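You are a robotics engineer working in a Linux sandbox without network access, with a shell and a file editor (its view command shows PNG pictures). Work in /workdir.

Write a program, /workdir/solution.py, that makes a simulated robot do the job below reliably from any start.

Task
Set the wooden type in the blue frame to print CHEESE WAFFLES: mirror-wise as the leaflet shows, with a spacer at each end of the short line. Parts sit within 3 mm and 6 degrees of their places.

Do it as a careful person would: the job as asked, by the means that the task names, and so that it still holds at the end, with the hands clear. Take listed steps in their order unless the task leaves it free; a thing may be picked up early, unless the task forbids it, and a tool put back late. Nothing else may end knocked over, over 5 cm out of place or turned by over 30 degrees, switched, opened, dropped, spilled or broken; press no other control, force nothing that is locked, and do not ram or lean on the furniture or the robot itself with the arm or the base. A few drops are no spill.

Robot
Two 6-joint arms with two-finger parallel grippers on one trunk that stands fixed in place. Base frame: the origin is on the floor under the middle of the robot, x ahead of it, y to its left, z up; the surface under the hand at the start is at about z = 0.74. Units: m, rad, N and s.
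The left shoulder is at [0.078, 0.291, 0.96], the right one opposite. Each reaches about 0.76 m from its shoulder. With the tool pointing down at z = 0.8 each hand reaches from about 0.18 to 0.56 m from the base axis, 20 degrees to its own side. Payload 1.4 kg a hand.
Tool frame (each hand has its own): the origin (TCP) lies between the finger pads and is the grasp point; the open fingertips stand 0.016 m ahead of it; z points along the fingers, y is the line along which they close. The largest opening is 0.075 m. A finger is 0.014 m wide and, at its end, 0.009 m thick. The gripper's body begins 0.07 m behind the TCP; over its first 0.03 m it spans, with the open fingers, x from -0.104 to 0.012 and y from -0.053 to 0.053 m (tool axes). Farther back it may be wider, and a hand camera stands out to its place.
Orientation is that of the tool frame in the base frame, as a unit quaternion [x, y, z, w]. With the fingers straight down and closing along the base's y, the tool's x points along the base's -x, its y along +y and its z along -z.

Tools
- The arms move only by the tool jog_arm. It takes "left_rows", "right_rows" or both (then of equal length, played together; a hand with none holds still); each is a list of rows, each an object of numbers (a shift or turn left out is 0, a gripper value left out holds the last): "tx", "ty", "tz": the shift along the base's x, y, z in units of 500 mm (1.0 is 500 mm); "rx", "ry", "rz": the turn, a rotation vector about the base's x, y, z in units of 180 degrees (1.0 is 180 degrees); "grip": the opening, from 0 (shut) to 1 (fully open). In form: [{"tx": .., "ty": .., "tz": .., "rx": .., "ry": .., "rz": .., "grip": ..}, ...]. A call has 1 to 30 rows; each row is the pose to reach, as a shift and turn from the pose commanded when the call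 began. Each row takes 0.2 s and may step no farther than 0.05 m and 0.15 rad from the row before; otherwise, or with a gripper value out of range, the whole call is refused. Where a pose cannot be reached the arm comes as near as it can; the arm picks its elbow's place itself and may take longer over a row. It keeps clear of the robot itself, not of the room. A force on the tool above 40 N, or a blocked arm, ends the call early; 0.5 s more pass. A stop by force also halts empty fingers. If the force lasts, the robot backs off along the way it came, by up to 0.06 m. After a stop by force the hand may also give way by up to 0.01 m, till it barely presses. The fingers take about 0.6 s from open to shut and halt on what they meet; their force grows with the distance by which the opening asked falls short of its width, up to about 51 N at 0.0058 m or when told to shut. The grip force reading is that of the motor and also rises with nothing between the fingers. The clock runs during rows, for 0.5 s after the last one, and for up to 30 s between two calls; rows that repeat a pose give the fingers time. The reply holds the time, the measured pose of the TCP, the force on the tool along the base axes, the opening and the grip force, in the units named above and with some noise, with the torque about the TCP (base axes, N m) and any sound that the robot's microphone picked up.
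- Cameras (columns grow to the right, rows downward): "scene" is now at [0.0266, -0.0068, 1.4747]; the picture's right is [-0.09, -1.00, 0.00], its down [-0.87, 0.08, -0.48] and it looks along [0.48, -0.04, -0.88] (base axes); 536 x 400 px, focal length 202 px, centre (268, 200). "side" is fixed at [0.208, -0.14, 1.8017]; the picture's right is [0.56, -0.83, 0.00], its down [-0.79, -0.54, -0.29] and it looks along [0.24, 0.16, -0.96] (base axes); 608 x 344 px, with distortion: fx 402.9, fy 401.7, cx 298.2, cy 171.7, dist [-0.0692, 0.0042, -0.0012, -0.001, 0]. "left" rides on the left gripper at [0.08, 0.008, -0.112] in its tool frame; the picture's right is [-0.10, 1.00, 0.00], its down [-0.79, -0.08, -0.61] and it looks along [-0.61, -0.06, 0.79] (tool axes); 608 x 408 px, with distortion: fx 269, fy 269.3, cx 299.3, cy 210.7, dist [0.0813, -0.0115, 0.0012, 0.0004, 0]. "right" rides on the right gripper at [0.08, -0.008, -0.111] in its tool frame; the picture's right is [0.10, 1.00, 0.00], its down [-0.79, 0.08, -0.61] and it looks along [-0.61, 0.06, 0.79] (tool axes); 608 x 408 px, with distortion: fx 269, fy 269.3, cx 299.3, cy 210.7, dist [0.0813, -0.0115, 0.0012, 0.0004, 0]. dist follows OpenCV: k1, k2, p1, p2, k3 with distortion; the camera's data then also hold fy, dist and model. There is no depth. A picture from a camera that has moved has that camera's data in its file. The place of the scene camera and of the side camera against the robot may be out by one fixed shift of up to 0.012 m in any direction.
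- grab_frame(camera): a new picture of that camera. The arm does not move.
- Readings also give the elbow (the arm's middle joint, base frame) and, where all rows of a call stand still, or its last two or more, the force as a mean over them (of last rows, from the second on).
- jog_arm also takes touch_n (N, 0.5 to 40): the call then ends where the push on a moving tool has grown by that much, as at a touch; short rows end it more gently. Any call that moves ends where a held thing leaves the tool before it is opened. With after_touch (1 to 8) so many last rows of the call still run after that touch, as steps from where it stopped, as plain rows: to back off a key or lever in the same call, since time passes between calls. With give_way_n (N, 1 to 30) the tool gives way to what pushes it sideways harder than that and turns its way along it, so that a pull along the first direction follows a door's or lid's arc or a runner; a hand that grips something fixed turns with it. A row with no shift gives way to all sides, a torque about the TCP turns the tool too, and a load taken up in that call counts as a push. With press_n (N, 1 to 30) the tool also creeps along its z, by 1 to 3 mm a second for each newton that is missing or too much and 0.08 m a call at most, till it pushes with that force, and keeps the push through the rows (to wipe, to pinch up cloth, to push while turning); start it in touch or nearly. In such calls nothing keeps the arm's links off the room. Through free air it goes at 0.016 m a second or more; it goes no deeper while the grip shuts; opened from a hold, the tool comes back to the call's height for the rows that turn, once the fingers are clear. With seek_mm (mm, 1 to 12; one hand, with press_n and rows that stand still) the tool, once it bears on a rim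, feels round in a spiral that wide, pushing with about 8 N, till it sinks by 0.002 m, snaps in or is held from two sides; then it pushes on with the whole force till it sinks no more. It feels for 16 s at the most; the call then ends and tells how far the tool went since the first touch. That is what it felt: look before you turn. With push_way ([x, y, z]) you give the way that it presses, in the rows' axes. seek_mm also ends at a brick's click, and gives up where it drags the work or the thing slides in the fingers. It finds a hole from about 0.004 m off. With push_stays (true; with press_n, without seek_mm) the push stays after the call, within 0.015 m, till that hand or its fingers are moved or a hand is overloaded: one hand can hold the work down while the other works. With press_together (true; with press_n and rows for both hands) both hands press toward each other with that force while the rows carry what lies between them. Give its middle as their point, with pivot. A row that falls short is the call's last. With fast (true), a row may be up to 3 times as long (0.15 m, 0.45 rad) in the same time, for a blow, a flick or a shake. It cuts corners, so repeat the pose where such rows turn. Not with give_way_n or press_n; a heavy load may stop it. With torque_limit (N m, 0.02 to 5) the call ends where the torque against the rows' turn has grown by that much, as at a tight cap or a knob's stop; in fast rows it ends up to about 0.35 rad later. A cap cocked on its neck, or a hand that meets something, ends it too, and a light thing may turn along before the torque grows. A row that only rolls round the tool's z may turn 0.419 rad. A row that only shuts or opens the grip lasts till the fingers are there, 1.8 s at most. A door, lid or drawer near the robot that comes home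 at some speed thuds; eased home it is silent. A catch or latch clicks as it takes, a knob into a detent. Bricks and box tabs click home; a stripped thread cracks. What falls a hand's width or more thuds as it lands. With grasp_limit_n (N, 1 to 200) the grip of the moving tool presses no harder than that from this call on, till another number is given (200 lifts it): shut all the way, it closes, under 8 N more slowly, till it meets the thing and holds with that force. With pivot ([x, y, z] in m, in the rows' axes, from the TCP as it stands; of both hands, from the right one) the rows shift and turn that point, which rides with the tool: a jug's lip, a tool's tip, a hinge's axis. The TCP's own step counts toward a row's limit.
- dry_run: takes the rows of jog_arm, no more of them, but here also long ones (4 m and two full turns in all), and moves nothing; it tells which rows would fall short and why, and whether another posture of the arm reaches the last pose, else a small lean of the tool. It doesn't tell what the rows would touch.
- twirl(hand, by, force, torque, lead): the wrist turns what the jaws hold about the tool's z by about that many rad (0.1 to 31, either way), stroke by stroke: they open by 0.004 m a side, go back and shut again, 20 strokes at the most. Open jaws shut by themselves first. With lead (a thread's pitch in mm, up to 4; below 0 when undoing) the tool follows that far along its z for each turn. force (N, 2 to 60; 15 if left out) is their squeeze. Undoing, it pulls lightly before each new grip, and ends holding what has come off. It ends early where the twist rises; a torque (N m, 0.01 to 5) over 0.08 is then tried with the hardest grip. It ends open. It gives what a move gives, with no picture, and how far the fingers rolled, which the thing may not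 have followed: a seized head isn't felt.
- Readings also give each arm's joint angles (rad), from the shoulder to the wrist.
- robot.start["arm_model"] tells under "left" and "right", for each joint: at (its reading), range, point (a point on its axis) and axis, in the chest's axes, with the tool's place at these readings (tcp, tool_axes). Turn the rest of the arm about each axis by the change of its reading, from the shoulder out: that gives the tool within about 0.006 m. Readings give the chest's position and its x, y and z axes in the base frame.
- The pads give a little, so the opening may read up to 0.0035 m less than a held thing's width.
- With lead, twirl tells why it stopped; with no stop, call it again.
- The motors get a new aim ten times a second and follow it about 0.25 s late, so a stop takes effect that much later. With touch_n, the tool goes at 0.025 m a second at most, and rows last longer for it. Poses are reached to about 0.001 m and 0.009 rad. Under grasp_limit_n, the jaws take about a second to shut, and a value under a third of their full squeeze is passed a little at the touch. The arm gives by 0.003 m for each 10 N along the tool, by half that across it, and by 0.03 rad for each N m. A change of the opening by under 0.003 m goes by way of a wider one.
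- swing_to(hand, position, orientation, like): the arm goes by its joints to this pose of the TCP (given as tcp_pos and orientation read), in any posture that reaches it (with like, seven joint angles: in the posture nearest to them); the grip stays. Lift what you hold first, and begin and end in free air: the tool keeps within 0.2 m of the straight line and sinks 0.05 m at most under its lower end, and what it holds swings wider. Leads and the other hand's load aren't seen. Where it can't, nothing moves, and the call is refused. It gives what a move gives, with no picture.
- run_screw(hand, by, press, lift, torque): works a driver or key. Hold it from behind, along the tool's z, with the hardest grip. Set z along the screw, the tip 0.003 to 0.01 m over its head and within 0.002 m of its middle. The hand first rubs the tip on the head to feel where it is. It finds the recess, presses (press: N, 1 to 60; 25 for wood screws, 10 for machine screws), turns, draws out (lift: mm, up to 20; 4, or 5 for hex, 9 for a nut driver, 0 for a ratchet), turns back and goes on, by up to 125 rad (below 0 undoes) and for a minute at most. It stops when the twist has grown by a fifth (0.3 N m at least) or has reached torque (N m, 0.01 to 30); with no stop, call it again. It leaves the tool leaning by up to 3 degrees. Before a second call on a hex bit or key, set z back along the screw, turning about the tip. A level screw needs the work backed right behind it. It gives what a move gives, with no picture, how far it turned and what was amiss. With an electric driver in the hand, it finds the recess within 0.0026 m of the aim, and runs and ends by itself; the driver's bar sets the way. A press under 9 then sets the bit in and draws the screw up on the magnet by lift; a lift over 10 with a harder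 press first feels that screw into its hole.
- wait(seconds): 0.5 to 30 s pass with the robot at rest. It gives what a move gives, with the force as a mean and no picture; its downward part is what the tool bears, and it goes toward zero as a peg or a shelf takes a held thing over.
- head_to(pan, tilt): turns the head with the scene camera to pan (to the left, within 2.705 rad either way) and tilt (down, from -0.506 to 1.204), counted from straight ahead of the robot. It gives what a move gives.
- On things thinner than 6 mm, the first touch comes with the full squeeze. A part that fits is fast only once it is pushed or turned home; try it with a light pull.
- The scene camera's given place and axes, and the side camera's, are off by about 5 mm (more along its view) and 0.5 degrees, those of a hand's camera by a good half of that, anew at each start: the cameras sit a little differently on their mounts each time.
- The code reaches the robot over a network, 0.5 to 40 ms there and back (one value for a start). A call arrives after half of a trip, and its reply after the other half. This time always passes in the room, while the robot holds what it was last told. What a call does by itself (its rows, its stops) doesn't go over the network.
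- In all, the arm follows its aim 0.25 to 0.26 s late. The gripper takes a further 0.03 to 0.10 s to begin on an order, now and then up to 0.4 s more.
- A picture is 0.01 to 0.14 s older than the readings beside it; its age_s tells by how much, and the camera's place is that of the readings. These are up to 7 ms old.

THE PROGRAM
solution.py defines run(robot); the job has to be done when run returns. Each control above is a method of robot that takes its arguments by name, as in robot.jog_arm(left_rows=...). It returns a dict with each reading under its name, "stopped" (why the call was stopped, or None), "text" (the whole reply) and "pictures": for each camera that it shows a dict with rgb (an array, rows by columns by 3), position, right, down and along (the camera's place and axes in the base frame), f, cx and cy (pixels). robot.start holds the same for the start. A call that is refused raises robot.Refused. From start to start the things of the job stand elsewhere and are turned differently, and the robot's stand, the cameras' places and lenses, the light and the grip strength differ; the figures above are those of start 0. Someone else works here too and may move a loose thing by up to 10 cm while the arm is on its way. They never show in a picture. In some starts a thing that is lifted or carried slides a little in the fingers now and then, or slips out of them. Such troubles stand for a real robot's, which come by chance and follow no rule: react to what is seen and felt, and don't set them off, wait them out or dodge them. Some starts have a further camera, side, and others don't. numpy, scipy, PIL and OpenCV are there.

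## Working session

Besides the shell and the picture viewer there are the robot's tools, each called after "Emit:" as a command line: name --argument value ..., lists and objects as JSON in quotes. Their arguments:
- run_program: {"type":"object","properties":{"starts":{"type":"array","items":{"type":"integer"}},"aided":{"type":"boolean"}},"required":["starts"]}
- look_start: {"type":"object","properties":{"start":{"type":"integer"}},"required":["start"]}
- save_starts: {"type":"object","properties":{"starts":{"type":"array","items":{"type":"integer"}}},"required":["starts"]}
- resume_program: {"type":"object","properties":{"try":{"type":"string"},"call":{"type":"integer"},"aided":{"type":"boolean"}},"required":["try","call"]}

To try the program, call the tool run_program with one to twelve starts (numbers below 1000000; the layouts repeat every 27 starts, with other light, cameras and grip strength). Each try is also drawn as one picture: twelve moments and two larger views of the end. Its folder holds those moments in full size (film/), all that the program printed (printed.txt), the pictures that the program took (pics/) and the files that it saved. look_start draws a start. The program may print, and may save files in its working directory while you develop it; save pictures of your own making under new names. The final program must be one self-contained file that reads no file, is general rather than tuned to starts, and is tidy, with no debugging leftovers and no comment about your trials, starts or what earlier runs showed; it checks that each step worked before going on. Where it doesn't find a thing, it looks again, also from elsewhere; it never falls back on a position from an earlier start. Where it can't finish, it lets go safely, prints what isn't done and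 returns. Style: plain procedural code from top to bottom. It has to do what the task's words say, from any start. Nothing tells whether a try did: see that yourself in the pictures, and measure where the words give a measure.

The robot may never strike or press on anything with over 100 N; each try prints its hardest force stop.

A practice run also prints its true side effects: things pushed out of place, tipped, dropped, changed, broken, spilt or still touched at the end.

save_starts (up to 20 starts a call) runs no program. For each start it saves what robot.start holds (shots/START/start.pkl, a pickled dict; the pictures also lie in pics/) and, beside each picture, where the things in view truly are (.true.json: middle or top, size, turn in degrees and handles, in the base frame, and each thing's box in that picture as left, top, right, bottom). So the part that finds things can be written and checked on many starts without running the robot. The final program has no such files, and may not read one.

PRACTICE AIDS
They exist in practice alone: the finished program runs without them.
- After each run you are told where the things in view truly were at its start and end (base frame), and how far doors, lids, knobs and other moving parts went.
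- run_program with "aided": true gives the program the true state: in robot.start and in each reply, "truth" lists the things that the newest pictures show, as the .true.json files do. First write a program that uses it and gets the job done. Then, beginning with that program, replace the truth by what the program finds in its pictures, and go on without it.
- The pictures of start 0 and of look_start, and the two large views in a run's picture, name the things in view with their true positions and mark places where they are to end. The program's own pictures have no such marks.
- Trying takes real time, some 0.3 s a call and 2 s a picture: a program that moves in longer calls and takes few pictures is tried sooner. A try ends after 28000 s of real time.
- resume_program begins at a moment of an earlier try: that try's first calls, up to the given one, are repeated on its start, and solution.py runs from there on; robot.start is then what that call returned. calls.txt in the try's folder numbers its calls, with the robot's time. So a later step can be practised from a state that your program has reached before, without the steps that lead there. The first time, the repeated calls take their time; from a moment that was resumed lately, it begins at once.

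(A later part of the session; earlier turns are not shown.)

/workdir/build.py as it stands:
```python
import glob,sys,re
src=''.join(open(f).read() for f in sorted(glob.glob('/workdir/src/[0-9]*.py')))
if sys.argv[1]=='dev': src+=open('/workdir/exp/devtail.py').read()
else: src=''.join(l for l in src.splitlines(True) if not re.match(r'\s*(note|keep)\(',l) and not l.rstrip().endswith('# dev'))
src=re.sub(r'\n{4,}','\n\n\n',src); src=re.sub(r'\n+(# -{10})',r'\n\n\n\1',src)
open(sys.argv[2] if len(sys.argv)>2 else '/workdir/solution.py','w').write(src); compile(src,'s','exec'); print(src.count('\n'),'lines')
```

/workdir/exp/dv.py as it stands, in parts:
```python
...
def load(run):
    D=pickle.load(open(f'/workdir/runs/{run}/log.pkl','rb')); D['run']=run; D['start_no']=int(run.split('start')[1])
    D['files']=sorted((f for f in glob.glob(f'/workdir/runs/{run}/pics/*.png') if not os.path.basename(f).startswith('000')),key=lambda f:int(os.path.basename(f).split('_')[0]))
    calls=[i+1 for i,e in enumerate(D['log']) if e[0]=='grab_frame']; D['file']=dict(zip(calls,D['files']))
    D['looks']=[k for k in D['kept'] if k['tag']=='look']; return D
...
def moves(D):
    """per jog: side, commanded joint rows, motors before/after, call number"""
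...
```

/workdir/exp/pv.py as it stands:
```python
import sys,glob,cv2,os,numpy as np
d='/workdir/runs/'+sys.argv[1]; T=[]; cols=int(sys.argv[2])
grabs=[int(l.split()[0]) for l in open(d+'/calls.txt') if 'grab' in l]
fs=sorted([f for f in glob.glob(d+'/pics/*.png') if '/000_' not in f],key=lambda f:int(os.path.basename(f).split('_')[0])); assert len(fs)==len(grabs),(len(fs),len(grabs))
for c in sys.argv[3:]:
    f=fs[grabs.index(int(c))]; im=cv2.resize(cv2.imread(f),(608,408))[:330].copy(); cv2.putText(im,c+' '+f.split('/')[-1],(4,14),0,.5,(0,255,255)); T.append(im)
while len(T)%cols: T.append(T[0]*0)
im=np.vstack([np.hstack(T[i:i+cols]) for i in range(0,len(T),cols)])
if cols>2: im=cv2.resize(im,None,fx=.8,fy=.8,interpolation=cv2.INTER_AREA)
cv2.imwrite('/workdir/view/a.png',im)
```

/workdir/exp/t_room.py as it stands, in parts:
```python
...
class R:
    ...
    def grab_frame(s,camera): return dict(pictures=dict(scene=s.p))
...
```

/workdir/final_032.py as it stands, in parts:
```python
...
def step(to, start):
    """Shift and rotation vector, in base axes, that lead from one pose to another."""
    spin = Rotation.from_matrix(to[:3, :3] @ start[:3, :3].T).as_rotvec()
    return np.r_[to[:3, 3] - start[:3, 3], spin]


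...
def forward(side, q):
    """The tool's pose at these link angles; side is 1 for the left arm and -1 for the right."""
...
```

View /workdir/view/a.png

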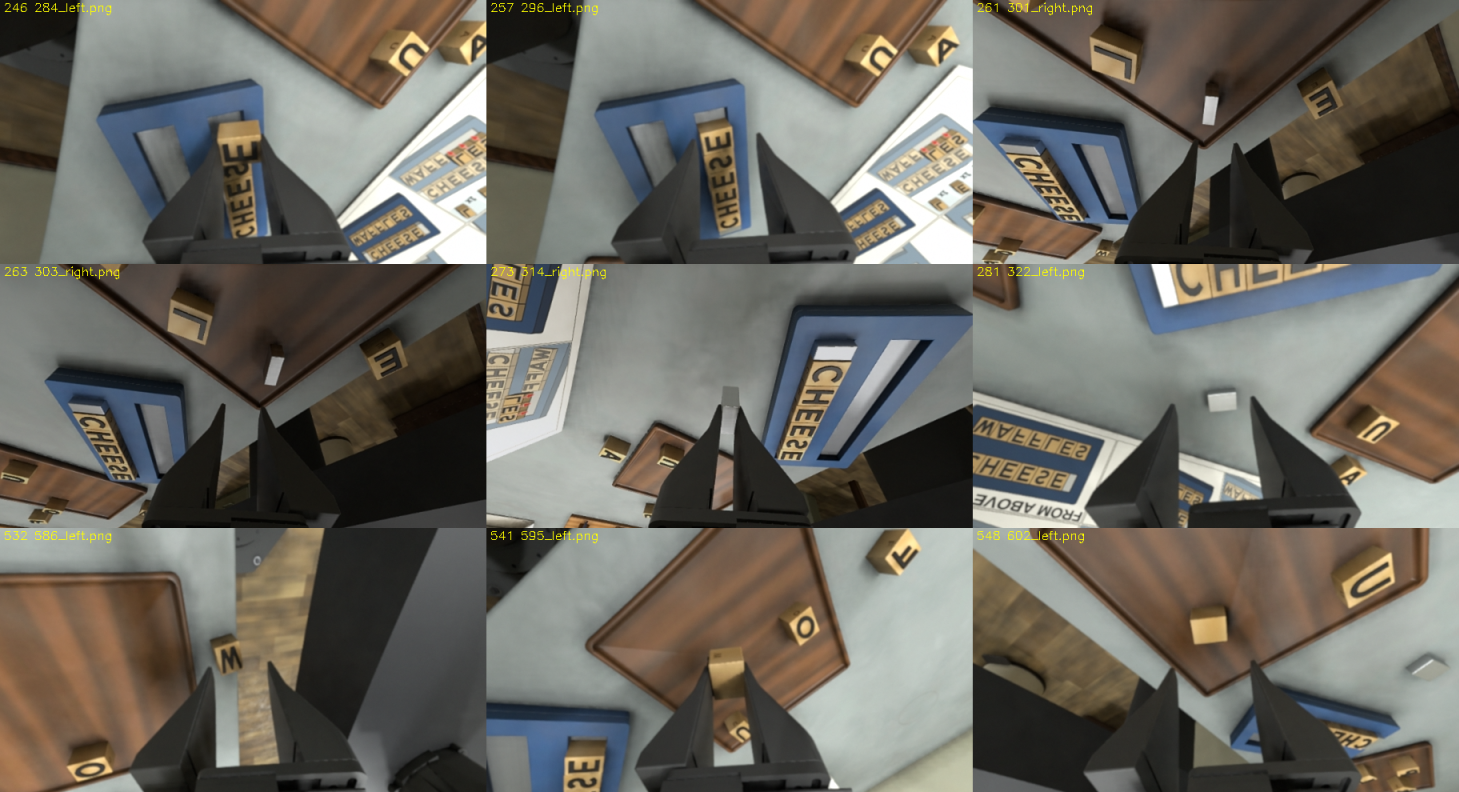

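```bash
cd /workdir && python3 - <<'E'
import cv2,numpy as np
d='runs/032_start653/pics/'
T=[cv2.resize(cv2.imread(d+f)[y:y+130,x:x+130],None,fx=3,fy=3,interpolation=cv2.INTER_CUBIC) for f,x,y in (('314_right.png',240,120),('586_left.png',220,110),('595_left.png',240,130))]
cv2.imwrite('view/a.png',np.hstack(T))
E
python3 build.py dev
```

```text
1777 lines
```

View /workdir/view/a.png

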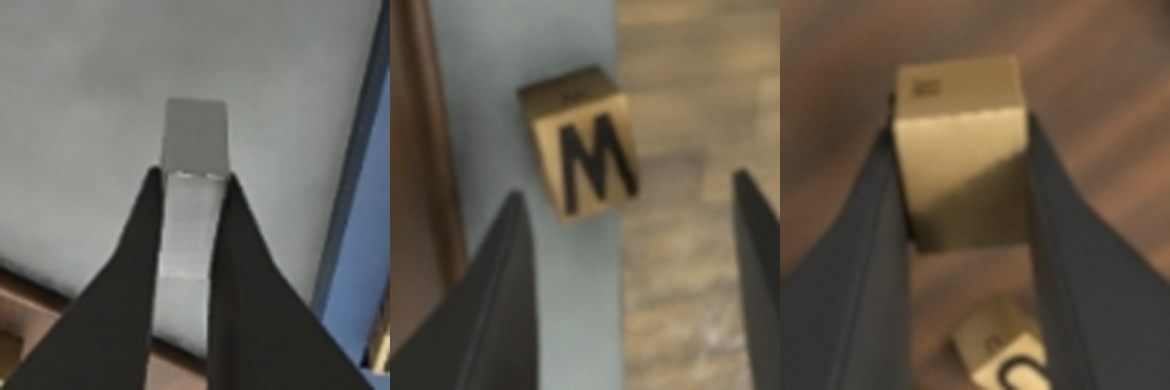

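Emit:
run_program --starts '[653,680]' --aided true

```text
start 653: the program ran to its end; ended at 950 s after 541 calls; force stops 0; side effects: none; picture: runs/033_start653/film.png
truly, at the start (base frame, m): type frame middle [0.317, 0.001, 0.751], turned -55.0 degrees; letter c block middle [0.497, -0.07, 0.752], turned 66.0 degrees; letter h block middle [0.505, -0.156, 0.752], turned 1.0 degrees; letter e block middle [0.494, 0.088, 0.752], turned -8.0 degrees; letter e block middle [0.217, -0.256, 0.752], turned -97.0 degrees; letter s block middle [0.314, -0.261, 0.757], turned -168.0 degrees; letter e block middle [0.469, 0.029, 0.752], turned -174.0 degrees; letter w block middle [0.212, 0.205, 0.752], turned 10.0 degrees; letter a block middle [0.477, 0.216, 0.752], turned 85.0 degrees; letter f block middle [0.401, -0.262, 0.757], turned -142.0 degrees; letter f block middle [0.356, 0.389, 0.752], turned -66.0 degrees; letter l block middle [0.353, -0.175, 0.757], turned -68.0 degrees; letter e block middle [0.248, 0.364, 0.752], turned 157.0 degrees; letter s block middle [0.523, -0.289, 0.752], turned -152.0 degrees; metal spacer middle [0.279, -0.19, 0.755], turned 35.0 degrees; metal spacer middle [0.512, 0.361, 0.75], turned 129.0 degrees
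truly, at the end (base frame, m): type frame middle [0.317, 0.001, 0.751], turned -55.0 degrees; letter c block middle [0.371, -0.03, 0.764], turned -55.0 degrees; letter h block middle [0.359, -0.012, 0.764], turned -56.0 degrees; letter e block middle [0.346, 0.006, 0.764], turned -56.0 degrees; letter e block middle [0.271, 0.021, 0.764], turned -55.0 degrees; letter s block middle [0.321, 0.043, 0.764], turned -56.0 degrees; letter e block middle [0.334, 0.024, 0.764], turned -56.0 degrees; letter w block middle [0.333, -0.069, 0.764], turned -55.0 degrees; letter a block middle [0.321, -0.051, 0.764], turned -55.0 degrees; letter f block middle [0.296, -0.015, 0.764], turned -55.0 degrees; letter f block middle [0.308, -0.033, 0.764], turned -55.0 degrees; letter l block middle [0.283, 0.003, 0.764], turned -55.0 degrees; letter e block middle [0.308, 0.061, 0.764], turned -56.0 degrees; letter s block middle [0.258, 0.039, 0.764], turned -55.0 degrees; metal spacer middle [0.299, 0.074, 0.762], turned -56.0 degrees; metal spacer middle [0.381, -0.043, 0.762], turned 125.0 degrees
Both lines are set.

start 680: the program ran to its end; ended at 959 s after 541 calls; force stops 0; side effects: none; picture: runs/033_start680/film.png
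truly, at the start (base frame, m): type frame middle [0.317, 0.001, 0.751], turned -55.0 degrees; letter c block middle [0.497, -0.07, 0.752], turned 66.0 degrees; letter h block middle [0.505, -0.156, 0.752], turned 1.0 degrees; letter e block middle [0.494, 0.088, 0.752], turned -8.0 degrees; letter e block middle [0.217, -0.256, 0.752], turned -97.0 degrees; letter s block middle [0.314, -0.261, 0.757], turned -168.0 degrees; letter e block middle [0.469, 0.029, 0.752], turned -174.0 degrees; letter w block middle [0.212, 0.205, 0.752], turned 10.0 degrees; letter a block middle [0.477, 0.216, 0.752], turned 85.0 degrees; letter f block middle [0.401, -0.262, 0.757], turned -142.0 degrees; letter f block middle [0.356, 0.389, 0.752], turned -66.0 degrees; letter l block middle [0.353, -0.175, 0.757], turned -68.0 degrees; letter e block middle [0.248, 0.364, 0.752], turned 157.0 degrees; letter s block middle [0.523, -0.289, 0.752], turned -152.0 degrees; metal spacer middle [0.279, -0.19, 0.755], turned 35.0 degrees; metal spacer middle [0.512, 0.361, 0.75], turned 129.0 degrees
truly, at the end (base frame, m): type frame middle [0.317, 0.001, 0.751], turned -55.0 degrees; letter c block middle [0.371, -0.03, 0.764], turned -56.0 degrees; letter h block middle [0.358, -0.012, 0.764], turned -56.0 degrees; letter e block middle [0.346, 0.007, 0.764], turned -56.0 degrees; letter e block middle [0.271, 0.021, 0.764], turned -55.0 degrees; letter s block middle [0.321, 0.043, 0.764], turned -56.0 degrees; letter e block middle [0.333, 0.025, 0.764], turned -56.0 degrees; letter w block middle [0.333, -0.069, 0.764], turned -55.0 degrees; letter a block middle [0.32, -0.051, 0.764], turned -55.0 degrees; letter f block middle [0.296, -0.015, 0.764], turned -55.0 degrees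; letter f block middle [0.308, -0.033, 0.764], turned -55.0 degrees; letter l block middle [0.283, 0.003, 0.764], turned -55.0 degrees; letter e block middle [0.308, 0.061, 0.764], turned -57.0 degrees; letter s block middle [0.258, 0.039, 0.764], turned -56.0 degrees; metal spacer middle [0.299, 0.075, 0.762], turned -57.0 degrees; metal spacer middle [0.38, -0.044, 0.762], turned 125.0 degrees
Both lines are set.
```

```bash
cd /workdir; for r in 653 680; do grep -A13 -E "PLAN (_|W) \S+ False" runs/033_start$r/notes.txt | cut -c1-150; echo; done
```

```text
[263 468s] PLAN _ right False 1.7175 [-11.   0.] 0.24 [ 0.2845 -0.1953]
[267 479s]   pinpoint 0.94 [-1.  2. -3. 40.]
[269 482s]   pinpoint 0.96 [ -0.  -0.  -3. -40.]
[269 482s]   feel 0.9266 0.4367
[270 485s]    settle [-1.7  1.1 -0.6 -0.6  1.1  4.2]
[271 487s]    settle [-0.2 -0.3  0.6  1.  -1.8  0.5]
[274 490s]   gripped 9.9 [-0.2 -0.3  0.6  1.  -1.7  0.5]
[278 499s]   put [ -2.9  -1.6  -3.4 -12.2  12.9  -0.2] [0.4347 0.0115 0.74  ]
[281 503s] PLAN _ left True 0.3844 [0. 0.] 0.3802 [0.438  0.0134]
[285 511s]   pinpoint 0.86 [ 2.  2. -3. 40.]
[287 514s]   pinpoint 0.82 [ 1.  0. -3. 40.]
[287 514s]   feel 0.0 2.4325
[288 517s]    settle [-0.2 -1.9 -1.3 -7.5  6.7  1.1]
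[289 518s]    settle [ 0.9 -0.9  1.8 -3.4 -2.4  1.1]
--
[314 559s] PLAN W left False 2.2309 [ 0. -9.] 0.66 [0.2232 0.2064]
[317 564s]   pinpoint 0.92 [ -2.  -5.  -3. -53.]
[318 567s]    settle [ 3.2  0.5  0.1 -6.3 -6.4 -5.4]
[319 568s]    settle [-2.7  3.1 -3.9 13.  19.3  0.9]
[321 570s]    settle [ 0.6  0.7 -1.8 -1.8 -2.9  3.8]
[324 573s]   gripped 20.9 [ 0.5  1.  -2.2 -1.1 -1.7  4.4]
[328 581s]   put [ 1.7  0.7  2.8  3.6 -2.1 -0.7] [0.3141 0.2081 0.745 ]
[331 585s] PLAN W left True 0.098 [-8.  0.] 0.098 [0.3123 0.2073]
[334 589s]   pinpoint 0.94 [ 0.  2. -3. -2.]
[335 591s]    settle [ 0.8  1.   2.4  0.2 -1.1 -1.1]
[336 592s]    settle [ 1.1  0.9  0.8  0.2 -1.1 -1.1]
[339 598s]   gripped 26.9 [ 1.1  0.9  0.8  0.2 -1.1 -1.1]
[343 603s]   held 0.92 [ 1.2  0.1 -3.4 17.3 71.8 11.4]
[343 603s]   frame [ 1.2 -1.   0.5  3.6  0.8  2.8]

[259 465s] PLAN _ right False 1.7153 [-11.   0.] 0.24 [ 0.2833 -0.1943]
[263 477s]   pinpoint 0.95 [-0.  2. -3. -0.]
[265 480s]   pinpoint 0.96 [-1.  0. -3. -0.]
[265 480s]   feel 0.4718 0.4367
[266 483s]    settle [ 1.5  2.1  1.6  5.  -5.9 -3.6]
[267 484s]    settle [ 1.1 -0.3 -0.1  1.8  0.5 -0.5]
[268 485s]    low [ 0.2 -1.   0.2 -2.7 -2.  -3.6]
[269 486s]    low [ 0.2  0.8 -1.5 -0.2  2.9  5.6]
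[270 487s]   FLOOR 2.0 [ 0.1  0.5 -6.7  0.2  2.3  4.2]
[272 490s]    settle [-1.6 -1.8 -2.8 -3.7  9.6 -1.7]
[273 491s]    settle [ 0.3 -0.7 -0.6 -0.8  3.7 -3.6]
[276 494s]   gripped 9.9 [ 0.3 -0.7 -0.6 -0.8  3.7 -3.6]
[280 503s]   put [-0.9 -0.8 -2.7 -1.9  7.1  0.3] [0.4333 0.0106 0.74  ]
[283 507s] PLAN _ left True 0.3802 [0. 0.] 0.3802 [0.4344 0.0115]
--
[315 562s] PLAN W left False 2.8597 [ 0. -9.] 0.66 [0.2211 0.2027]
[318 568s]   pinpoint 0.93 [ -1.  -1.  -3. -48.]
[319 570s]    settle [ 2.4 -1.4  1.4 -2.5 -9.9  3.9]
[320 571s]    settle [-0.  -1.6  0.2 -6.2  1.6  3.6]
[323 574s]   gripped 20.7 [ 0.3 -1.8  0.1 -7.   0.3  3.6]
[327 582s]   put [-0.4  0.4 -0.1  2.8  1.5 -0.7] [0.298  0.1926 0.745 ]
[330 586s] PLAN W left True 0.098 [-8.  0.] 0.098 [0.2985 0.1921]
[333 591s]   pinpoint 0.94 [ 0.  3. -2. -8.]
[334 593s]    settle [-0.5  0.1 -1.5 -3.7 -1.8 -1.7]
[335 594s]    settle [ 0.1  0.3 -1.6  5.9  0.3 -2.5]
[338 598s]   gripped 26.8 [ 0.1  0.3 -1.6  5.9  0.3 -2.5]
[342 604s]   held 0.94 [ 2.3 -0.  -3.2 14.6 28.6  0.2]
[342 604s]   frame [ 1.1 -2.3  1.2  4.3 -2.1  3.6]
[343 607s]    edge -5.7 -6.3 5.0
```

```bash
cd /workdir && cat > solution.py <<'E'
import numpy as np
def show(tag, r, want):
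    print(tag, {k: v for k, v in r.items() if k.startswith(("left_tcp", "left_or", "left_fin", "left_joint", "left_force", "right_tcp", "right_or", "right_fin", "right_joint", "right_force"))})
    for t in r.get("truth") or []:
        if any(w in str(t) for w in want): print("    ", t)
def run(robot):
    want = ("letter w", "spacer")
    show("start", robot.start, want)
    for cam in ("left", "right", "side", "scene"):
        show(cam, robot.grab_frame(camera=cam), want)
E
```

```text
(no output)
```

Emit:
resume_program --try "032_start653" --call 535 --aided true

```text
start 653: the program ran to its end; ended at 952 s after 4 calls; force stops 0; side effects: none; picture: runs/034_start653/film.png
truly, at the start (base frame, m): type frame middle [0.317, 0.001, 0.751], turned -55.0 degrees; letter c block middle [0.497, -0.07, 0.752], turned 66.0 degrees; letter h block middle [0.505, -0.156, 0.752], turned 1.0 degrees; letter e block middle [0.494, 0.088, 0.752], turned -8.0 degrees; letter e block middle [0.217, -0.256, 0.752], turned -97.0 degrees; letter s block middle [0.314, -0.261, 0.757], turned -168.0 degrees; letter e block middle [0.469, 0.029, 0.752], turned -174.0 degrees; letter w block middle [0.212, 0.205, 0.752], turned 10.0 degrees; letter a block middle [0.477, 0.216, 0.752], turned 85.0 degrees; letter f block middle [0.401, -0.262, 0.757], turned -142.0 degrees; letter f block middle [0.356, 0.389, 0.752], turned -66.0 degrees; letter l block middle [0.353, -0.175, 0.757], turned -68.0 degrees; letter e block middle [0.248, 0.364, 0.752], turned 157.0 degrees; letter s block middle [0.523, -0.289, 0.752], turned -152.0 degrees; metal spacer middle [0.279, -0.19, 0.755], turned 35.0 degrees; metal spacer middle [0.512, 0.361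, 0.75], turned 129.0 degrees
truly, at the end (base frame, m): type frame middle [0.317, 0.001, 0.751], turned -55.0 degrees; letter c block middle [0.371, -0.03, 0.764], turned -55.0 degrees; letter h block middle [0.359, -0.012, 0.764], turned -55.0 degrees; letter e block middle [0.346, 0.007, 0.764], turned -55.0 degrees; letter e block middle [0.217, -0.256, 0.752], turned -97.0 degrees; letter s block middle [0.321, 0.043, 0.764], turned -55.0 degrees; letter e block middle [0.333, 0.025, 0.764], turned -55.0 degrees; letter w block middle [0.216, 0.207, 0.751], turned 13.0 degrees; letter a block middle [0.477, 0.216, 0.752], turned 85.0 degrees; letter f block middle [0.401, -0.262, 0.757], turned -142.0 degrees; letter f block middle [0.356, 0.389, 0.752], turned -66.0 degrees; letter l block middle [0.353, -0.175, 0.757], turned -68.0 degrees; letter e block middle [0.309, 0.061, 0.764], turned -55.0 degrees; letter s block middle [0.523, -0.289, 0.752], turned -152.0 degrees; metal spacer middle [0.454, 0.033, 0.745], turned 31.0 degrees; metal spacer middle [0.381, -0.043, 0.762], turned 125.0 degrees
1.895], 'right_tcp_pos': [0.151, -0.3026, 1.0701], 'right_orientation': [-0.005, 0.937, -0.011, 0.35], 'right_force': [-0.3, -2.0, 2.9], 'right_finger_gap': 0.0753, 'right_joint angles': [0.075, -1.026, 0.0, 2.023, 1.431, 1.637, 0.04]}
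     {'name': 'letter w block', 'centre': [0.216, 0.207, 0.751], 'size': [0.022, 0.028, 0.023], 'yaw': 13.0, 'tilt': 90, 'foot_top_z': [0.74, 0.762]}
     {'name': 'metal spacer', 'centre': [0.454, 0.033, 0.745], 'size': [0.011, 0.028, 0.02], 'yaw': 31.0, 'tilt': 90, 'foot_top_z': [0.74, 0.751]}
     {'name': 'metal spacer', 'centre': [0.381, -0.043, 0.762], 'size': [0.011, 0.028, 0.02], 'yaw': 125.0, 'tilt': 0, 'foot_top_z': [0.752, 0.772]}
left {}
     {'name': 'letter w block', 'centre': [0.216, 0.207, 0.751], 'size': [0.022, 0.028, 0.023], 'yaw': 13.0, 'tilt': 90, 'foot_top_z': [0.74, 0.762]}
     {'name': 'metal spacer', 'centre': [0.454, 0.033, 0.745], 'size': [0.011, 0.028, 0.02], 'yaw': 31.0, 'tilt': 90, 'foot_top_z': [0.74, 0.751]}
     {'name': 'metal spacer', 'centre': [0.381, -0.043, 0.762], 'size': [0.011, 0.028, 0.02], 'yaw': 125.0, 'tilt': 0, 'foot_top_z': [0.752, 0.772]}
right {}
     {'name': 'letter w block', 'centre': [0.216, 0.207, 0.751], 'size': [0.022, 0.028, 0.023], 'yaw': 13.0, 'tilt': 90, 'foot_top_z': [0.74, 0.762]}
     {'name': 'metal spacer', 'centre': [0.454, 0.033, 0.745], 'size': [0.011, 0.028, 0.02], 'yaw': 31.0, 'tilt': 90, 'foot_top_z': [0.74, 0.751]}
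     {'name': 'metal spacer', 'centre': [0.381, -0.043, 0.762], 'size': [0.011, 0.028, 0.02], 'yaw': 125.0, 'tilt': 0, 'foot_top_z': [0.752, 0.772]}
side {}
     {'name': 'letter w block', 'centre': [0.216, 0.207, 0.751], 'size': [0.022, 0.028, 0.023], 'yaw': 13.0, 'tilt': 90, 'foot_top_z': [0.74, 0.762]}
     {'name': 'metal spacer', 'centre': [0.454, 0.033, 0.745], 'size': [0.011, 0.028, 0.02], 'yaw': 31.0, 'tilt': 90, 'foot_top_z': [0.74, 0.751]}
     {'name': 'metal spacer', 'centre': [0.381, -0.043, 0.762], 'size': [0.011, 0.028, 0.02], 'yaw': 125.0, 'tilt': 0, 'foot_top_z': [0.752, 0.772]}
scene {}
     {'name': 'letter w block', 'centre': [0.216, 0.207, 0.751], 'size': [0.022, 0.028, 0.023], 'yaw': 13.0, 'tilt': 90, 'foot_top_z': [0.74, 0.762]}
     {'name': 'metal spacer', 'centre': [0.454, 0.033, 0.745], 'size': [0.011, 0.028, 0.02], 'yaw': 31.0, 'tilt': 90, 'foot_top_z': [0.74, 0.751]}
     {'name': 'metal spacer', 'centre': [0.381, -0.043, 0.762], 'size': [0.011, 0.028, 0.02], 'yaw': 125.0, 'tilt': 0, 'foot_top_z': [0.752, 0.772]}
```

```bash
cd /workdir; cp final_032.py /tmp/keep.py; head -1 runs/034_start653/printed.txt; ls runs/034_start653/pics; python3 - <<'E'
import cv2,glob,numpy as np,json
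d='runs/034_start653/pics/'
f=sorted(glob.glob(d+'*_left.png'))[-1]; print(f, open(f[:-3]+'json').read())
a=cv2.imread(f); b=cv2.imread('runs/032_start653/pics/586_left.png'); print(open('runs/032_start653/pics/586_left.json').read()); print(open(glob.glob('runs/033_start653/pics/317_left.json')[0]).read())
c=cv2.imread('runs/033_start653/pics/317_left.png')
cv2.imwrite('view/a.png',np.hstack([cv2.resize(x[60:300,170:430],None,fx=2,fy=2,interpolation=cv2.INTER_CUBIC) for x in (b,a,c)]))
E
cd exp; python3 - <<'E'
from dv import *
D=load('033_start653')
for c in range(316,326):
    n,k,r=D['log'][c-1]
    if 'left_tcp_pos' in r: print(c,n,r['left_tcp_pos'],r['left_orientation'],r['left_finger_gap'],r['left_joint angles'],r['left_force'])
E
```

```text
start {'left_tcp_pos': [0.2096, 0.2014, 0.7692], 'left_orientation': [0.75, -0.634, -0.103, 0.158], 'left_force': [-2.8, 4.9, 9.8], 'left_finger_gap': 0.0377, 'left_joint angles': [0.185, 0.328, 0.0, 2.534, 0.62, 1.401, 1.895], 'right_tcp_pos': [0.151, -0.3026, 1.0701], 'right_orientation': [-0.005, 0.937, -0.011, 0.35], 'right_force': [-0.3, -2.0, 2.9], 'right_finger_gap': 0.0753, 'right_joint angles': [0.075, -1.026, 0.0, 2.023, 1.431, 1.637, 0.04]}
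591_left.json
591_left.png
592_right.json
592_right.png
593_side.json
593_side.png
594_scene.json
594_scene.png
runs/034_start653/pics/591_left.png {"position": [0.2586, 0.1343, 0.8792], "right": [-0.9315, -0.0512, 0.3601], "down": [0.1487, 0.8499, 0.5056], "along": [-0.3319, 0.5246, -0.784], "f": 269.0, "cx": 299.3, "cy": 210.7, "fy": 269.3, "dist": [0.0813, -0.0115, 0.0012, 0.0004, 0], "model": "radial", "age_s": 0.041}
{"position": [0.2597, 0.1219, 0.9364], "right": [-0.9317, 0.0434, 0.3605], "down": [0.2314, 0.8359, 0.4977], "along": [-0.2798, 0.5471, -0.7889], "f": 269.0, "cx": 299.3, "cy": 210.7, "fy": 269.3, "dist": [0.0813, -0.0115, 0.0012, 0.0004, 0], "model": "radial", "age_s": 0.025}
316 jog_arm [0.2278, 0.2127, 0.8297] [0.636, 0.765, -0.086, -0.051] 0.0368 [0.522, 0.112, 0.0, 2.365, 0.796, 1.417, -0.876] [3.0, -3.5, -0.5]
318 jog_arm [0.208, 0.2062, 0.7843] [0.653, 0.749, -0.092, -0.067] 0.0368 [0.59, 0.244, 0.0, 2.461, 0.595, 1.407, -0.857] [2.0, 1.3, 2.5]
319 jog_arm [0.2161, 0.2057, 0.7863] [0.656, 0.748, -0.09, -0.049] 0.0368 [0.579, 0.216, 0.0, 2.459, 0.59, 1.407, -0.871] [-1.8, -1.4, -2.5]
320 jog_arm [0.2113, 0.2087, 0.7844] [0.656, 0.746, -0.091, -0.063] 0.0368 [0.579, 0.241, 0.0, 2.459, 0.595, 1.408, -0.874] [-3.8, -0.5, 1.9]
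321 jog_arm [0.2123, 0.2083, 0.7684] [0.656, 0.746, -0.091, -0.063] 0.0368 [0.581, 0.302, 0.0, 2.471, 0.522, 1.408, -0.873] [0.2, -0.8, 3.1]
322 jog_arm [0.2113, 0.2068, 0.7683] [0.657, 0.745, -0.091, -0.064] 0.0368 [0.586, 0.302, 0.0, 2.471, 0.522, 1.408, -0.873] [-1.2, 2.0, -1.6]
323 jog_arm [0.2124, 0.2066, 0.7691] [0.657, 0.746, -0.09, -0.064] 0.0209 [0.586, 0.298, 0.0, 2.471, 0.525, 1.408, -0.871] [3.0, 0.1, 0.7]
324 jog_arm [0.2124, 0.2066, 0.7691] [0.657, 0.745, -0.09, -0.064] 0.0209 [0.586, 0.297, 0.0, 2.471, 0.525, 1.408, -0.871] [2.1, -0.2, -0.2]
325 jog_arm [0.2252, 0.2089, 0.8306] [0.659, 0.745, -0.088, -0.058] 0.0209 [0.548, 0.12, 0.0, 2.351, 0.815, 1.419, -0.911] [-1.4, -1.5, -4.2]Traceback (most recent call last):
  File "<stdin>", line 4, in <module>
IndexError: list index out of range
```

View /workdir/view/a.png

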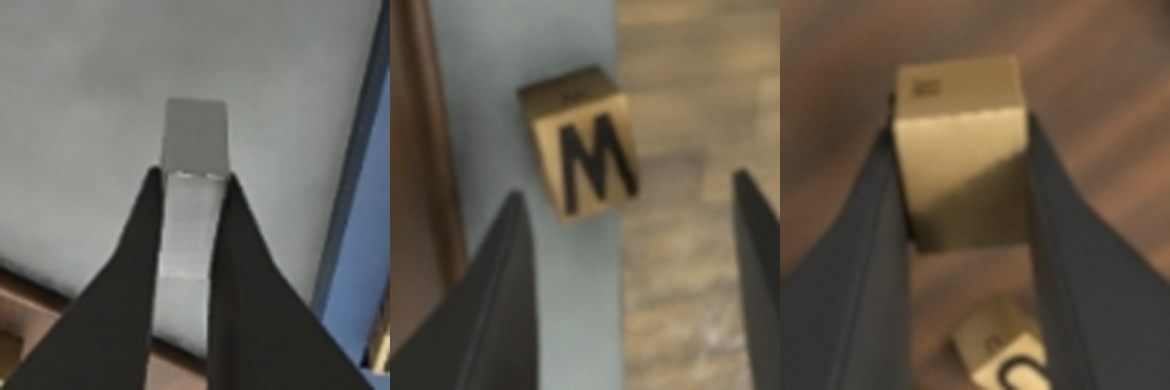

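```bash
cd /workdir && python3 - <<'E'
import cv2,glob,numpy as np,json
a=cv2.imread('runs/034_start653/pics/591_left.png'); b=cv2.imread('runs/032_start653/pics/586_left.png')
cv2.imwrite('view/a.png',np.hstack([cv2.resize(x[60:300,170:430],None,fx=2,fy=2,interpolation=cv2.INTER_CUBIC) for x in (b,a)]))
E
cat exp/dv.py
```

```text
import pickle,glob,sys,os,json,time
import numpy as np
np.set_printoptions(precision=2,suppress=True,linewidth=220,legacy='1.25')
def note(*a): pass
def keep(*a,**k): pass
exec(''.join(open(f).read() for f in sorted(glob.glob('/workdir/src/[0-9]*.py'))))
TRUTH=pickle.load(open('/workdir/exp/truth.pkl','rb'))
def load(run):
    D=pickle.load(open(f'/workdir/runs/{run}/log.pkl','rb')); D['run']=run; D['start_no']=int(run.split('start')[1])
    D['files']=sorted((f for f in glob.glob(f'/workdir/runs/{run}/pics/*.png') if not os.path.basename(f).startswith('000')),key=lambda f:int(os.path.basename(f).split('_')[0]))
    calls=[i+1 for i,e in enumerate(D['log']) if e[0]=='grab_frame']; D['file']=dict(zip(calls,D['files']))
    D['looks']=[k for k in D['kept'] if k['tag']=='look']; return D
def rawpic(D,call):
    p=list(D['log'][call-1][2]['pictures'].values())[0]; return dict(p,rgb=cv2.imread(D['file'][call])[...,::-1].copy())
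def getpic(D,k):
    arm=k['arm']; pic=hand_picture(arm,rawpic(D,k['call']),arm['gap']); x,y=k['job']['frame'][:2,3]
    balance(pic, x + np.arange(-0.12, 0.24, 0.005), y + np.arange(-0.48, 0.48, 0.005)); return pic
def truth(D):
    return [('_' if 'spacer' in t['name'] else t['name'][7].upper(),level(*t['centre'][:2],.745 if t['centre'][2]>.7535 else .74,np.radians(t['yaw']))) for t in TRUTH[D['start_no']%27] if 'frame' not in t['name']]
def u8(a): return np.clip(a,0,255).astype(np.uint8)
def sheet(tiles,n,name='a',scale=1):
    tiles=[u8(t) for t in tiles]; tiles+=[0*tiles[0]]*(-len(tiles)%n)
    im=np.vstack([np.hstack(tiles[i:i+n]) for i in range(0,len(tiles),n)])
    cv2.imwrite(f'/workdir/view/{name}.png',cv2.resize(im,None,fx=scale,fy=scale,interpolation=cv2.INTER_AREA if scale<1 else cv2.INTER_CUBIC)[...,::-1])
def outline(im,pic,kind,pose,col,z=1,org=(0,0)):
    c=(project(pic,apply(pose,SHAPES[kind]['corners']))-org+.5)*z-.5
    for f in FACES: cv2.polylines(im,[np.round(c[list(f)]*16).astype(np.int32)],True,col,1,cv2.LINE_AA,4)
def fit_tile(D,k,half=70,z=3,draw=True):
    pic=getpic(D,k); P=k['fit']['pose'] if k['fit'] else k['guess']; u=project(pic,apply(P,[0,0,.01])); org=np.round(u).astype(int)-half
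    im=cv2.resize(u8(cv2.getRectSubPix(pic['rgb'],(2*half,2*half),tuple(org+half-.5))),None,fx=z,fy=z,interpolation=cv2.INTER_CUBIC)
    if draw: outline(im,pic,k['kind'],P,(0,255,0),z,org)
    cv2.putText(im,str(k['call']),(4,14),0,.5,(255,255,0)); return im
def fits(D): return [k for k in D['kept'] if k['tag']=='fit']
def moves(D):
    """per jog: side, commanded joint rows, motors before/after, call number"""
    cmd={}; mot={n:motor_angles(D['start'],n,s) for n,s in (('left',1),('right',-1))}; out=[]
    for i,(name,k,r) in enumerate(D['log']):
        if isinstance(r,str) or name=='grab_frame': continue
        if name=='swing_to':
            P=shift(*k['position']); P[:3,:3]=Rotation.from_quat(k['orientation']).as_matrix(); cmd[k['hand']]=P
        if name=='jog_arm':
            n='left' if 'left_rows' in k else 'right'; s=1 if n=='left' else -1
            if cmd.get(n) is not None:
                Ps=[cmd[n]]
                for row in k[n+'_rows']:
                    P=twist([0,0,0]+[row[a]*np.pi for a in ('rx','ry','rz')])@cmd[n]; P[:3,3]=cmd[n][:3,3]+[row[a]*.5 for a in ('tx','ty','tz')]; Ps.append(P)
                cmd[n]=None if r['stopped'] else Ps[-1]
                if not r['stopped']: out.append(dict(call=i+1,side=s,cmd=inverse(s,np.array(Ps)),q0=mot[n],q1=motor_angles(r,n,s),force=np.array(r[n+'_force']),gap=r[n+'_finger_gap']))
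        for n,s in (('left',1),('right',-1)):
            if n+'_joint angles' in r: mot[n]=motor_angles(r,n,s)
    return out
I=lambda a,s=1e3:' '.join(f'{x*s:4.1f}' for x in a)
def true_frame(D,like):
    f=[t for t in TRUTH[D['start_no']%27] if 'frame' in t['name']][0]; F=level(*f['centre'][:2],RIM,np.radians(f['yaw']))
    return F if F[:3,0]@like[:3,0]>0 else F@turn(2,np.pi)
def true_rel(D,k):
    """true offset of the part (nearest to the estimate) from its place, and tilt"""
    T=[t for t in D['log'][k['call']-1][2].get('truth',[]) if 'frame' not in t['name']]
    if not T: return np.zeros(3)*np.nan,0
    F=true_frame(D,k['frame']); h=np.array((0,0,.0117 if k['kind']!='_' else .01))
    e=apply(inv(k['frame'])@k['guess'],h); T=[t for t in T if ('spacer' in t['name'])==(k['kind']=='_')] or T
    t=min(T,key=lambda t:np.linalg.norm(apply(inv(F),t['centre'])-e))
    return apply(inv(F@k['place']['pose']),t['centre'])-h,t['tilt']
```

View /workdir/view/a.png

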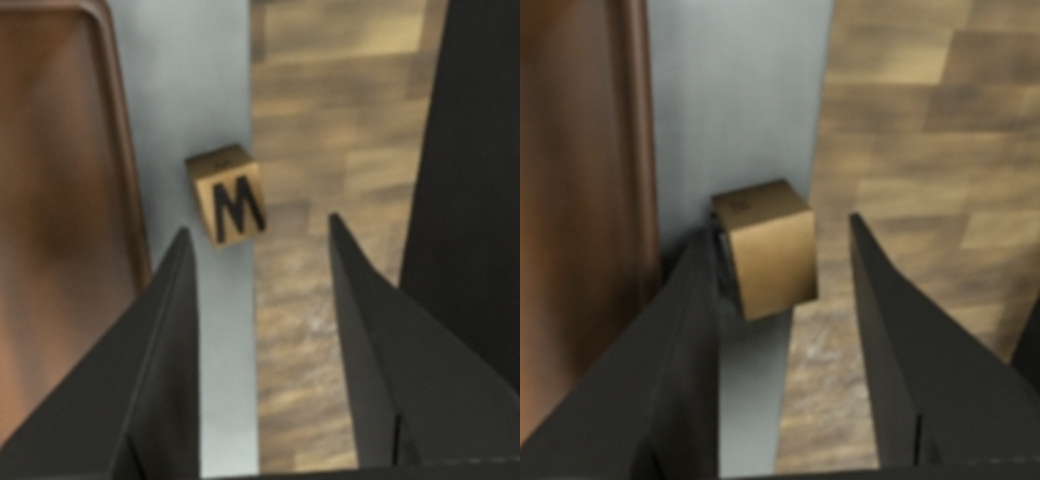

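```bash
cd /workdir && cat > solution.py <<'E'
def show(tag, r):
    print(tag, {k: v for k, v in r.items() if k.startswith(("right_tcp", "right_or", "right_fin", "right_joint", "right_force"))})
    for t in r.get("truth") or []:
        if "spacer" in str(t): print("    ", t)
def run(robot):
    show("start", robot.start)
    show("right", robot.grab_frame(camera="right"))
E
```

```text
(no output)
```

Emit:
resume_program --try "032_start653" --call 276 --aided true

```text
start 653: the program ran to its end; ended at 464 s after 1 calls; force stops 0; side effects: none; picture: runs/035_start653/film.png
truly, at the start (base frame, m): type frame middle [0.317, 0.001, 0.751], turned -55.0 degrees; letter c block middle [0.497, -0.07, 0.752], turned 66.0 degrees; letter h block middle [0.505, -0.156, 0.752], turned 1.0 degrees; letter e block middle [0.494, 0.088, 0.752], turned -8.0 degrees; letter e block middle [0.217, -0.256, 0.752], turned -97.0 degrees; letter s block middle [0.314, -0.261, 0.757], turned -168.0 degrees; letter e block middle [0.469, 0.029, 0.752], turned -174.0 degrees; letter w block middle [0.212, 0.205, 0.752], turned 10.0 degrees; letter a block middle [0.477, 0.216, 0.752], turned 85.0 degrees; letter f block middle [0.401, -0.262, 0.757], turned -142.0 degrees; letter f block middle [0.356, 0.389, 0.752], turned -66.0 degrees; letter l block middle [0.353, -0.175, 0.757], turned -68.0 degrees; letter e block middle [0.248, 0.364, 0.752], turned 157.0 degrees; letter s block middle [0.523, -0.289, 0.752], turned -152.0 degrees; metal spacer middle [0.279, -0.19, 0.755], turned 35.0 degrees; metal spacer middle [0.512, 0.361, 0.75], turned 129.0 degrees
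truly, at the end (base frame, m): type frame middle [0.317, 0.001, 0.751], turned -55.0 degrees; letter c block middle [0.371, -0.03, 0.764], turned -55.0 degrees; letter h block middle [0.359, -0.012, 0.764], turned -55.0 degrees; letter e block middle [0.346, 0.007, 0.764], turned -55.0 degrees; letter e block middle [0.217, -0.256, 0.752], turned -97.0 degrees; letter s block middle [0.321, 0.043, 0.764], turned -55.0 degrees; letter e block middle [0.333, 0.025, 0.764], turned -55.0 degrees; letter w block middle [0.212, 0.205, 0.752], turned 10.0 degrees; letter a block middle [0.477, 0.216, 0.752], turned 85.0 degrees; letter f block middle [0.401, -0.262, 0.757], turned -142.0 degrees; letter f block middle [0.356, 0.389, 0.752], turned -66.0 degrees; letter l block middle [0.353, -0.175, 0.757], turned -68.0 degrees; letter e block middle [0.309, 0.061, 0.764], turned -55.0 degrees; letter s block middle [0.523, -0.289, 0.752], turned -152.0 degrees; metal spacer middle [0.454, 0.033, 0.745], turned 31.0 degrees; metal spacer middle [0.381, -0.043, 0.762], turned 125.0 degrees
start {'right_tcp_pos': [0.4376, 0.0187, 0.7822], 'right_orientation': [0.855, -0.506, -0.097, -0.068], 'right_force': [-7.9, -7.3, 1.2], 'right_finger_gap': 0.0228, 'right_joint angles': [0.71, 1.025, 0.0, 1.066, 0.984, 1.344, -1.356]}
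     {'name': 'metal spacer', 'centre': [0.454, 0.033, 0.745], 'size': [0.011, 0.028, 0.02], 'yaw': 31.0, 'tilt': 90, 'foot_top_z': [0.74, 0.751]}
     {'name': 'metal spacer', 'centre': [0.381, -0.043, 0.762], 'size': [0.011, 0.028, 0.02], 'yaw': 125.0, 'tilt': 0, 'foot_top_z': [0.752, 0.772]}
right {}
     {'name': 'metal spacer', 'centre': [0.454, 0.033, 0.745], 'size': [0.011, 0.028, 0.02], 'yaw': 31.0, 'tilt': 90, 'foot_top_z': [0.74, 0.751]}
     {'name': 'metal spacer', 'centre': [0.381, -0.043, 0.762], 'size': [0.011, 0.028, 0.02], 'yaw': 125.0, 'tilt': 0, 'foot_top_z': [0.752, 0.772]}
```

```bash
cd /workdir/exp; python3 - <<'E'
from dv import *
for run,a in (('033_start653',276),('033_start680',278)):
  D=load(run)
  for c in range(a,a+7):
    n,k,r=D['log'][c-1]
    if 'right_tcp_pos' in r: print(c,n,r['right_tcp_pos'],r['right_orientation'],r['right_finger_gap'],r['right_joint angles'],r['right_force'])
E
python3 z43.py 033_start653 276:282; cat z43.py
```

```text
276 jog_arm [0.4278, 0.0138, 0.8293] [0.855, -0.505, -0.104, -0.052] 0.01 [0.714, 0.96, 0.0, 0.997, 1.154, 1.34, -1.358] [-10.5, -9.5, -0.3]
278 jog_arm [0.4324, 0.0093, 0.7702] [0.854, -0.507, -0.102, -0.056] 0.01 [0.702, 1.019, 0.0, 1.119, 0.963, 1.34, -1.365] [-0.1, 1.4, 2.8]
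279 jog_arm [0.4323, 0.011, 0.7721] [0.854, -0.506, -0.102, -0.056] 0.01 [0.703, 1.018, 0.0, 1.119, 0.963, 1.34, -1.363] [-1.4, -1.7, -0.3]
280 jog_arm [0.4323, 0.0111, 0.7721] [0.855, -0.506, -0.101, -0.057] 0.0232 [0.703, 1.018, 0.0, 1.119, 0.963, 1.34, -1.363] [0.0, 0.1, -0.1]
281 jog_arm [0.4308, 0.0085, 0.8162] [0.854, -0.507, -0.105, -0.051] 0.0232 [0.703, 0.965, 0.0, 1.04, 1.11, 1.339, -1.365] [-0.8, -0.2, -3.7]
282 swing_to [0.4307, 0.0084, 0.8164] [0.854, -0.507, -0.106, -0.05] 0.0232 [0.703, 0.965, 0.0, 1.038, 1.112, 1.339, -1.365] [0.5, -1.1, -3.4]
278 jog_arm [0.428, 0.0098, 0.8257] [0.855, -0.507, -0.1, -0.047] 0.0099 [0.71, 0.949, 0.0, 1.028, 1.14, 1.351, -1.358] [-10.5, -9.2, -1.8]
280 jog_arm [0.4281, 0.0121, 0.7703] [0.854, -0.508, -0.102, -0.049] 0.0099 [0.71, 1.019, 0.0, 1.121, 0.972, 1.346, -1.356] [1.6, 0.6, 5.6]
281 jog_arm [0.4281, 0.0098, 0.7717] [0.854, -0.507, -0.101, -0.051] 0.0099 [0.71, 1.018, 0.0, 1.121, 0.972, 1.347, -1.356] [-2.4, -2.1, 0.4]
282 jog_arm [0.4281, 0.0098, 0.7718] [0.854, -0.507, -0.101, -0.051] 0.0226 [0.71, 1.018, 0.0, 1.121, 0.972, 1.347, -1.356] [-3.0, -2.1, 0.5]
283 jog_arm [0.4269, 0.0082, 0.8142] [0.854, -0.508, -0.105, -0.042] 0.0226 [0.709, 0.97, 0.0, 1.031, 1.124, 1.346, -1.356] [-0.5, -1.6, -3.3]
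284 swing_to [0.4268, 0.0081, 0.8144] [0.854, -0.509, -0.103, -0.042] 0.0226 [0.709, 0.97, 0.0, 1.031, 1.126, 1.346, -1.356] [-1.0, -1.6, -3.7]
276 12 q [55. 57. 66.] daim [  248.   892. -1335.   405.    -2.   403.] dq [  241.   861. -1350.   410.    -2.   389.] aim-q [11. 11. 10. -6.  3. 16.] z 829 aimz 822 F [-10. -10.  -0.] gap 10
277 grab_frame
278 9 q [58. 64. 55.] daim [ -26.   74.  136. -205.   -2.  -31.] dq [ -12.   59.  122. -191.    0.   -7.] aim-q [ -2.  26.  24. -20.   1.  -7.] z 772 aimz 754 F [-0.  1.  3.] gap 10
279 2 q [58. 64. 55.] daim [  7. -32. -11.   5.  -0.  12.] dq [ 1. -1.  0.  0.  0.  2.] aim-q [  4.  -5.  13. -15.   1.   2.] z 773 aimz 772 F [-1. -2. -0.] gap 10
280 1 q [58. 64. 55.] daim [0. 0. 0. 0. 0. 0.] dq [0. 0. 0. 0. 0. 0.] aim-q [  4.  -5.  13. -15.   1.   2.] z 773 aimz 772 F [ 0.  0. -0.] gap 23
281 6 q [55. 60. 64.] daim [  1. -85. -99. 163.   0.   2.] dq [  0. -53. -79. 147.  -1.  -2.] aim-q [  5. -37.  -7.   1.   2.   6.] z 816 aimz 835 F [-1. -0. -4.] gap 23
282 swing_to
277 [[ -4. -25.  -2. -28. -16.  -9.]
 [ 14.  13.  28.  -2.  17.  18.]]
from dv import *
np.set_printoptions(precision=0,suppress=True,linewidth=220,legacy='1.25')
D=load(sys.argv[1]); M={m['call']:m for m in moves(D)}
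for a in sys.argv[2:]:
    c0,c1=map(int,a.split(':'))
    for c in range(c0,c1+1):
        m=M.get(c)
        if m is None: print(c,D['log'][c-1][0]); continue
        s=m['side']; r=D['log'][c-1][2]; n='left' if s>0 else 'right'
        print(c,len(m['cmd'])-1,'q',np.degrees(m['q1'][1:4]),'daim',(m['cmd'][-1]-m['cmd'][0])*1e3,'dq',(m['q1']-m['q0'])*1e3,'aim-q',(m['cmd'][-1]-m['q1'])*1e3,'z %.0f aimz %.0f'%(forward(s,m['q1'])[2,3]*1e3,forward(s,m['cmd'][-1])[2,3]*1e3),'F',m['force'],'gap',round(m['gap']*1e3))
L=[k for k in D['looks'] if c0-3<=k['call']<=c1]
for k in L: print(k['call'],k['arm']['lead']*1e3)
```

```bash
cd /workdir && cp final_032.py solution.py
cd exp; cat > z46.py <<'E'
from dv import *
np.set_printoptions(precision=0,suppress=True,linewidth=220,legacy='1.25')
def jac(s,q):
    T=forward(s,q); return np.array([step(forward(s,q+n),T)/1e-5 for n in np.eye(6)*1e-5])
def table(run):
    D=load(run); out=[]
    for m in moves(D):
        n='left' if m['side']>0 else 'right'; name,k,r=D['log'][m['call']-1]
        tau=-jac(m['side'],m['q1'])@np.r_[r[n+'_force'],r[n+'_moment']]
        out.append(dict(m,tau=tau,e=m['cmd'][-1]-m['q1'],k=k,held=r[n+'_grasp_force']>12))
    return D,out
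if __name__=='__main__':
    R=[x for run in sys.argv[1:] for x in table(run)[1]]
    E=np.array([x['e'] for x in R]); T=np.array([x['tau'] for x in R]); Q=np.array([x['q1'] for x in R])
    for j in range(6):
        ok=np.abs(E[:,j])<.08
        A=np.c_[T[ok,j],np.ones(ok.sum())]; x=np.linalg.lstsq(A,E[ok,j],rcond=None)[0]
        print(j,'kp %.1f'%(1/x[0]),'off %.1f'%(x[1]*1e3),'res %.1f'%((E[ok,j]-A@x).std()*1e3),'of %.1f'%(E[ok,j].std()*1e3))
E
python3 z46.py 033_start653; python3 z46.py 030_start552; python3 z46.py 031_start636
```

```text
0 kp 97.2 off -0.3 res 7.8 of 9.4
1 kp 155.0 off 3.3 res 20.7 of 22.1
2 kp 153.1 off 7.1 res 11.7 of 16.8
3 kp 1074.5 off -10.7 res 20.1 of 20.2
4 kp 27.4 off -0.2 res 14.0 of 16.4
5 kp 33.8 off -0.4 res 12.1 of 13.3
0 kp 169.6 off 0.7 res 7.1 of 8.1
1 kp 165.3 off 1.4 res 26.1 of 27.3
2 kp 193.6 off 15.4 res 18.9 of 21.6
3 kp 1506.4 off -11.6 res 25.2 of 25.2
4 kp 33.0 off 1.3 res 14.4 of 16.0
5 kp 75.0 off 1.9 res 11.6 of 12.1
0 kp 128.5 off 0.3 res 10.0 of 10.9
1 kp 169.3 off 0.8 res 25.7 of 26.8
2 kp 177.5 off 10.9 res 15.0 of 18.8
3 kp -37727.0 off -9.3 res 23.8 of 23.8
4 kp 29.8 off -0.3 res 14.4 of 16.0
5 kp 64.7 off -0.0 res 11.9 of 12.4
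```

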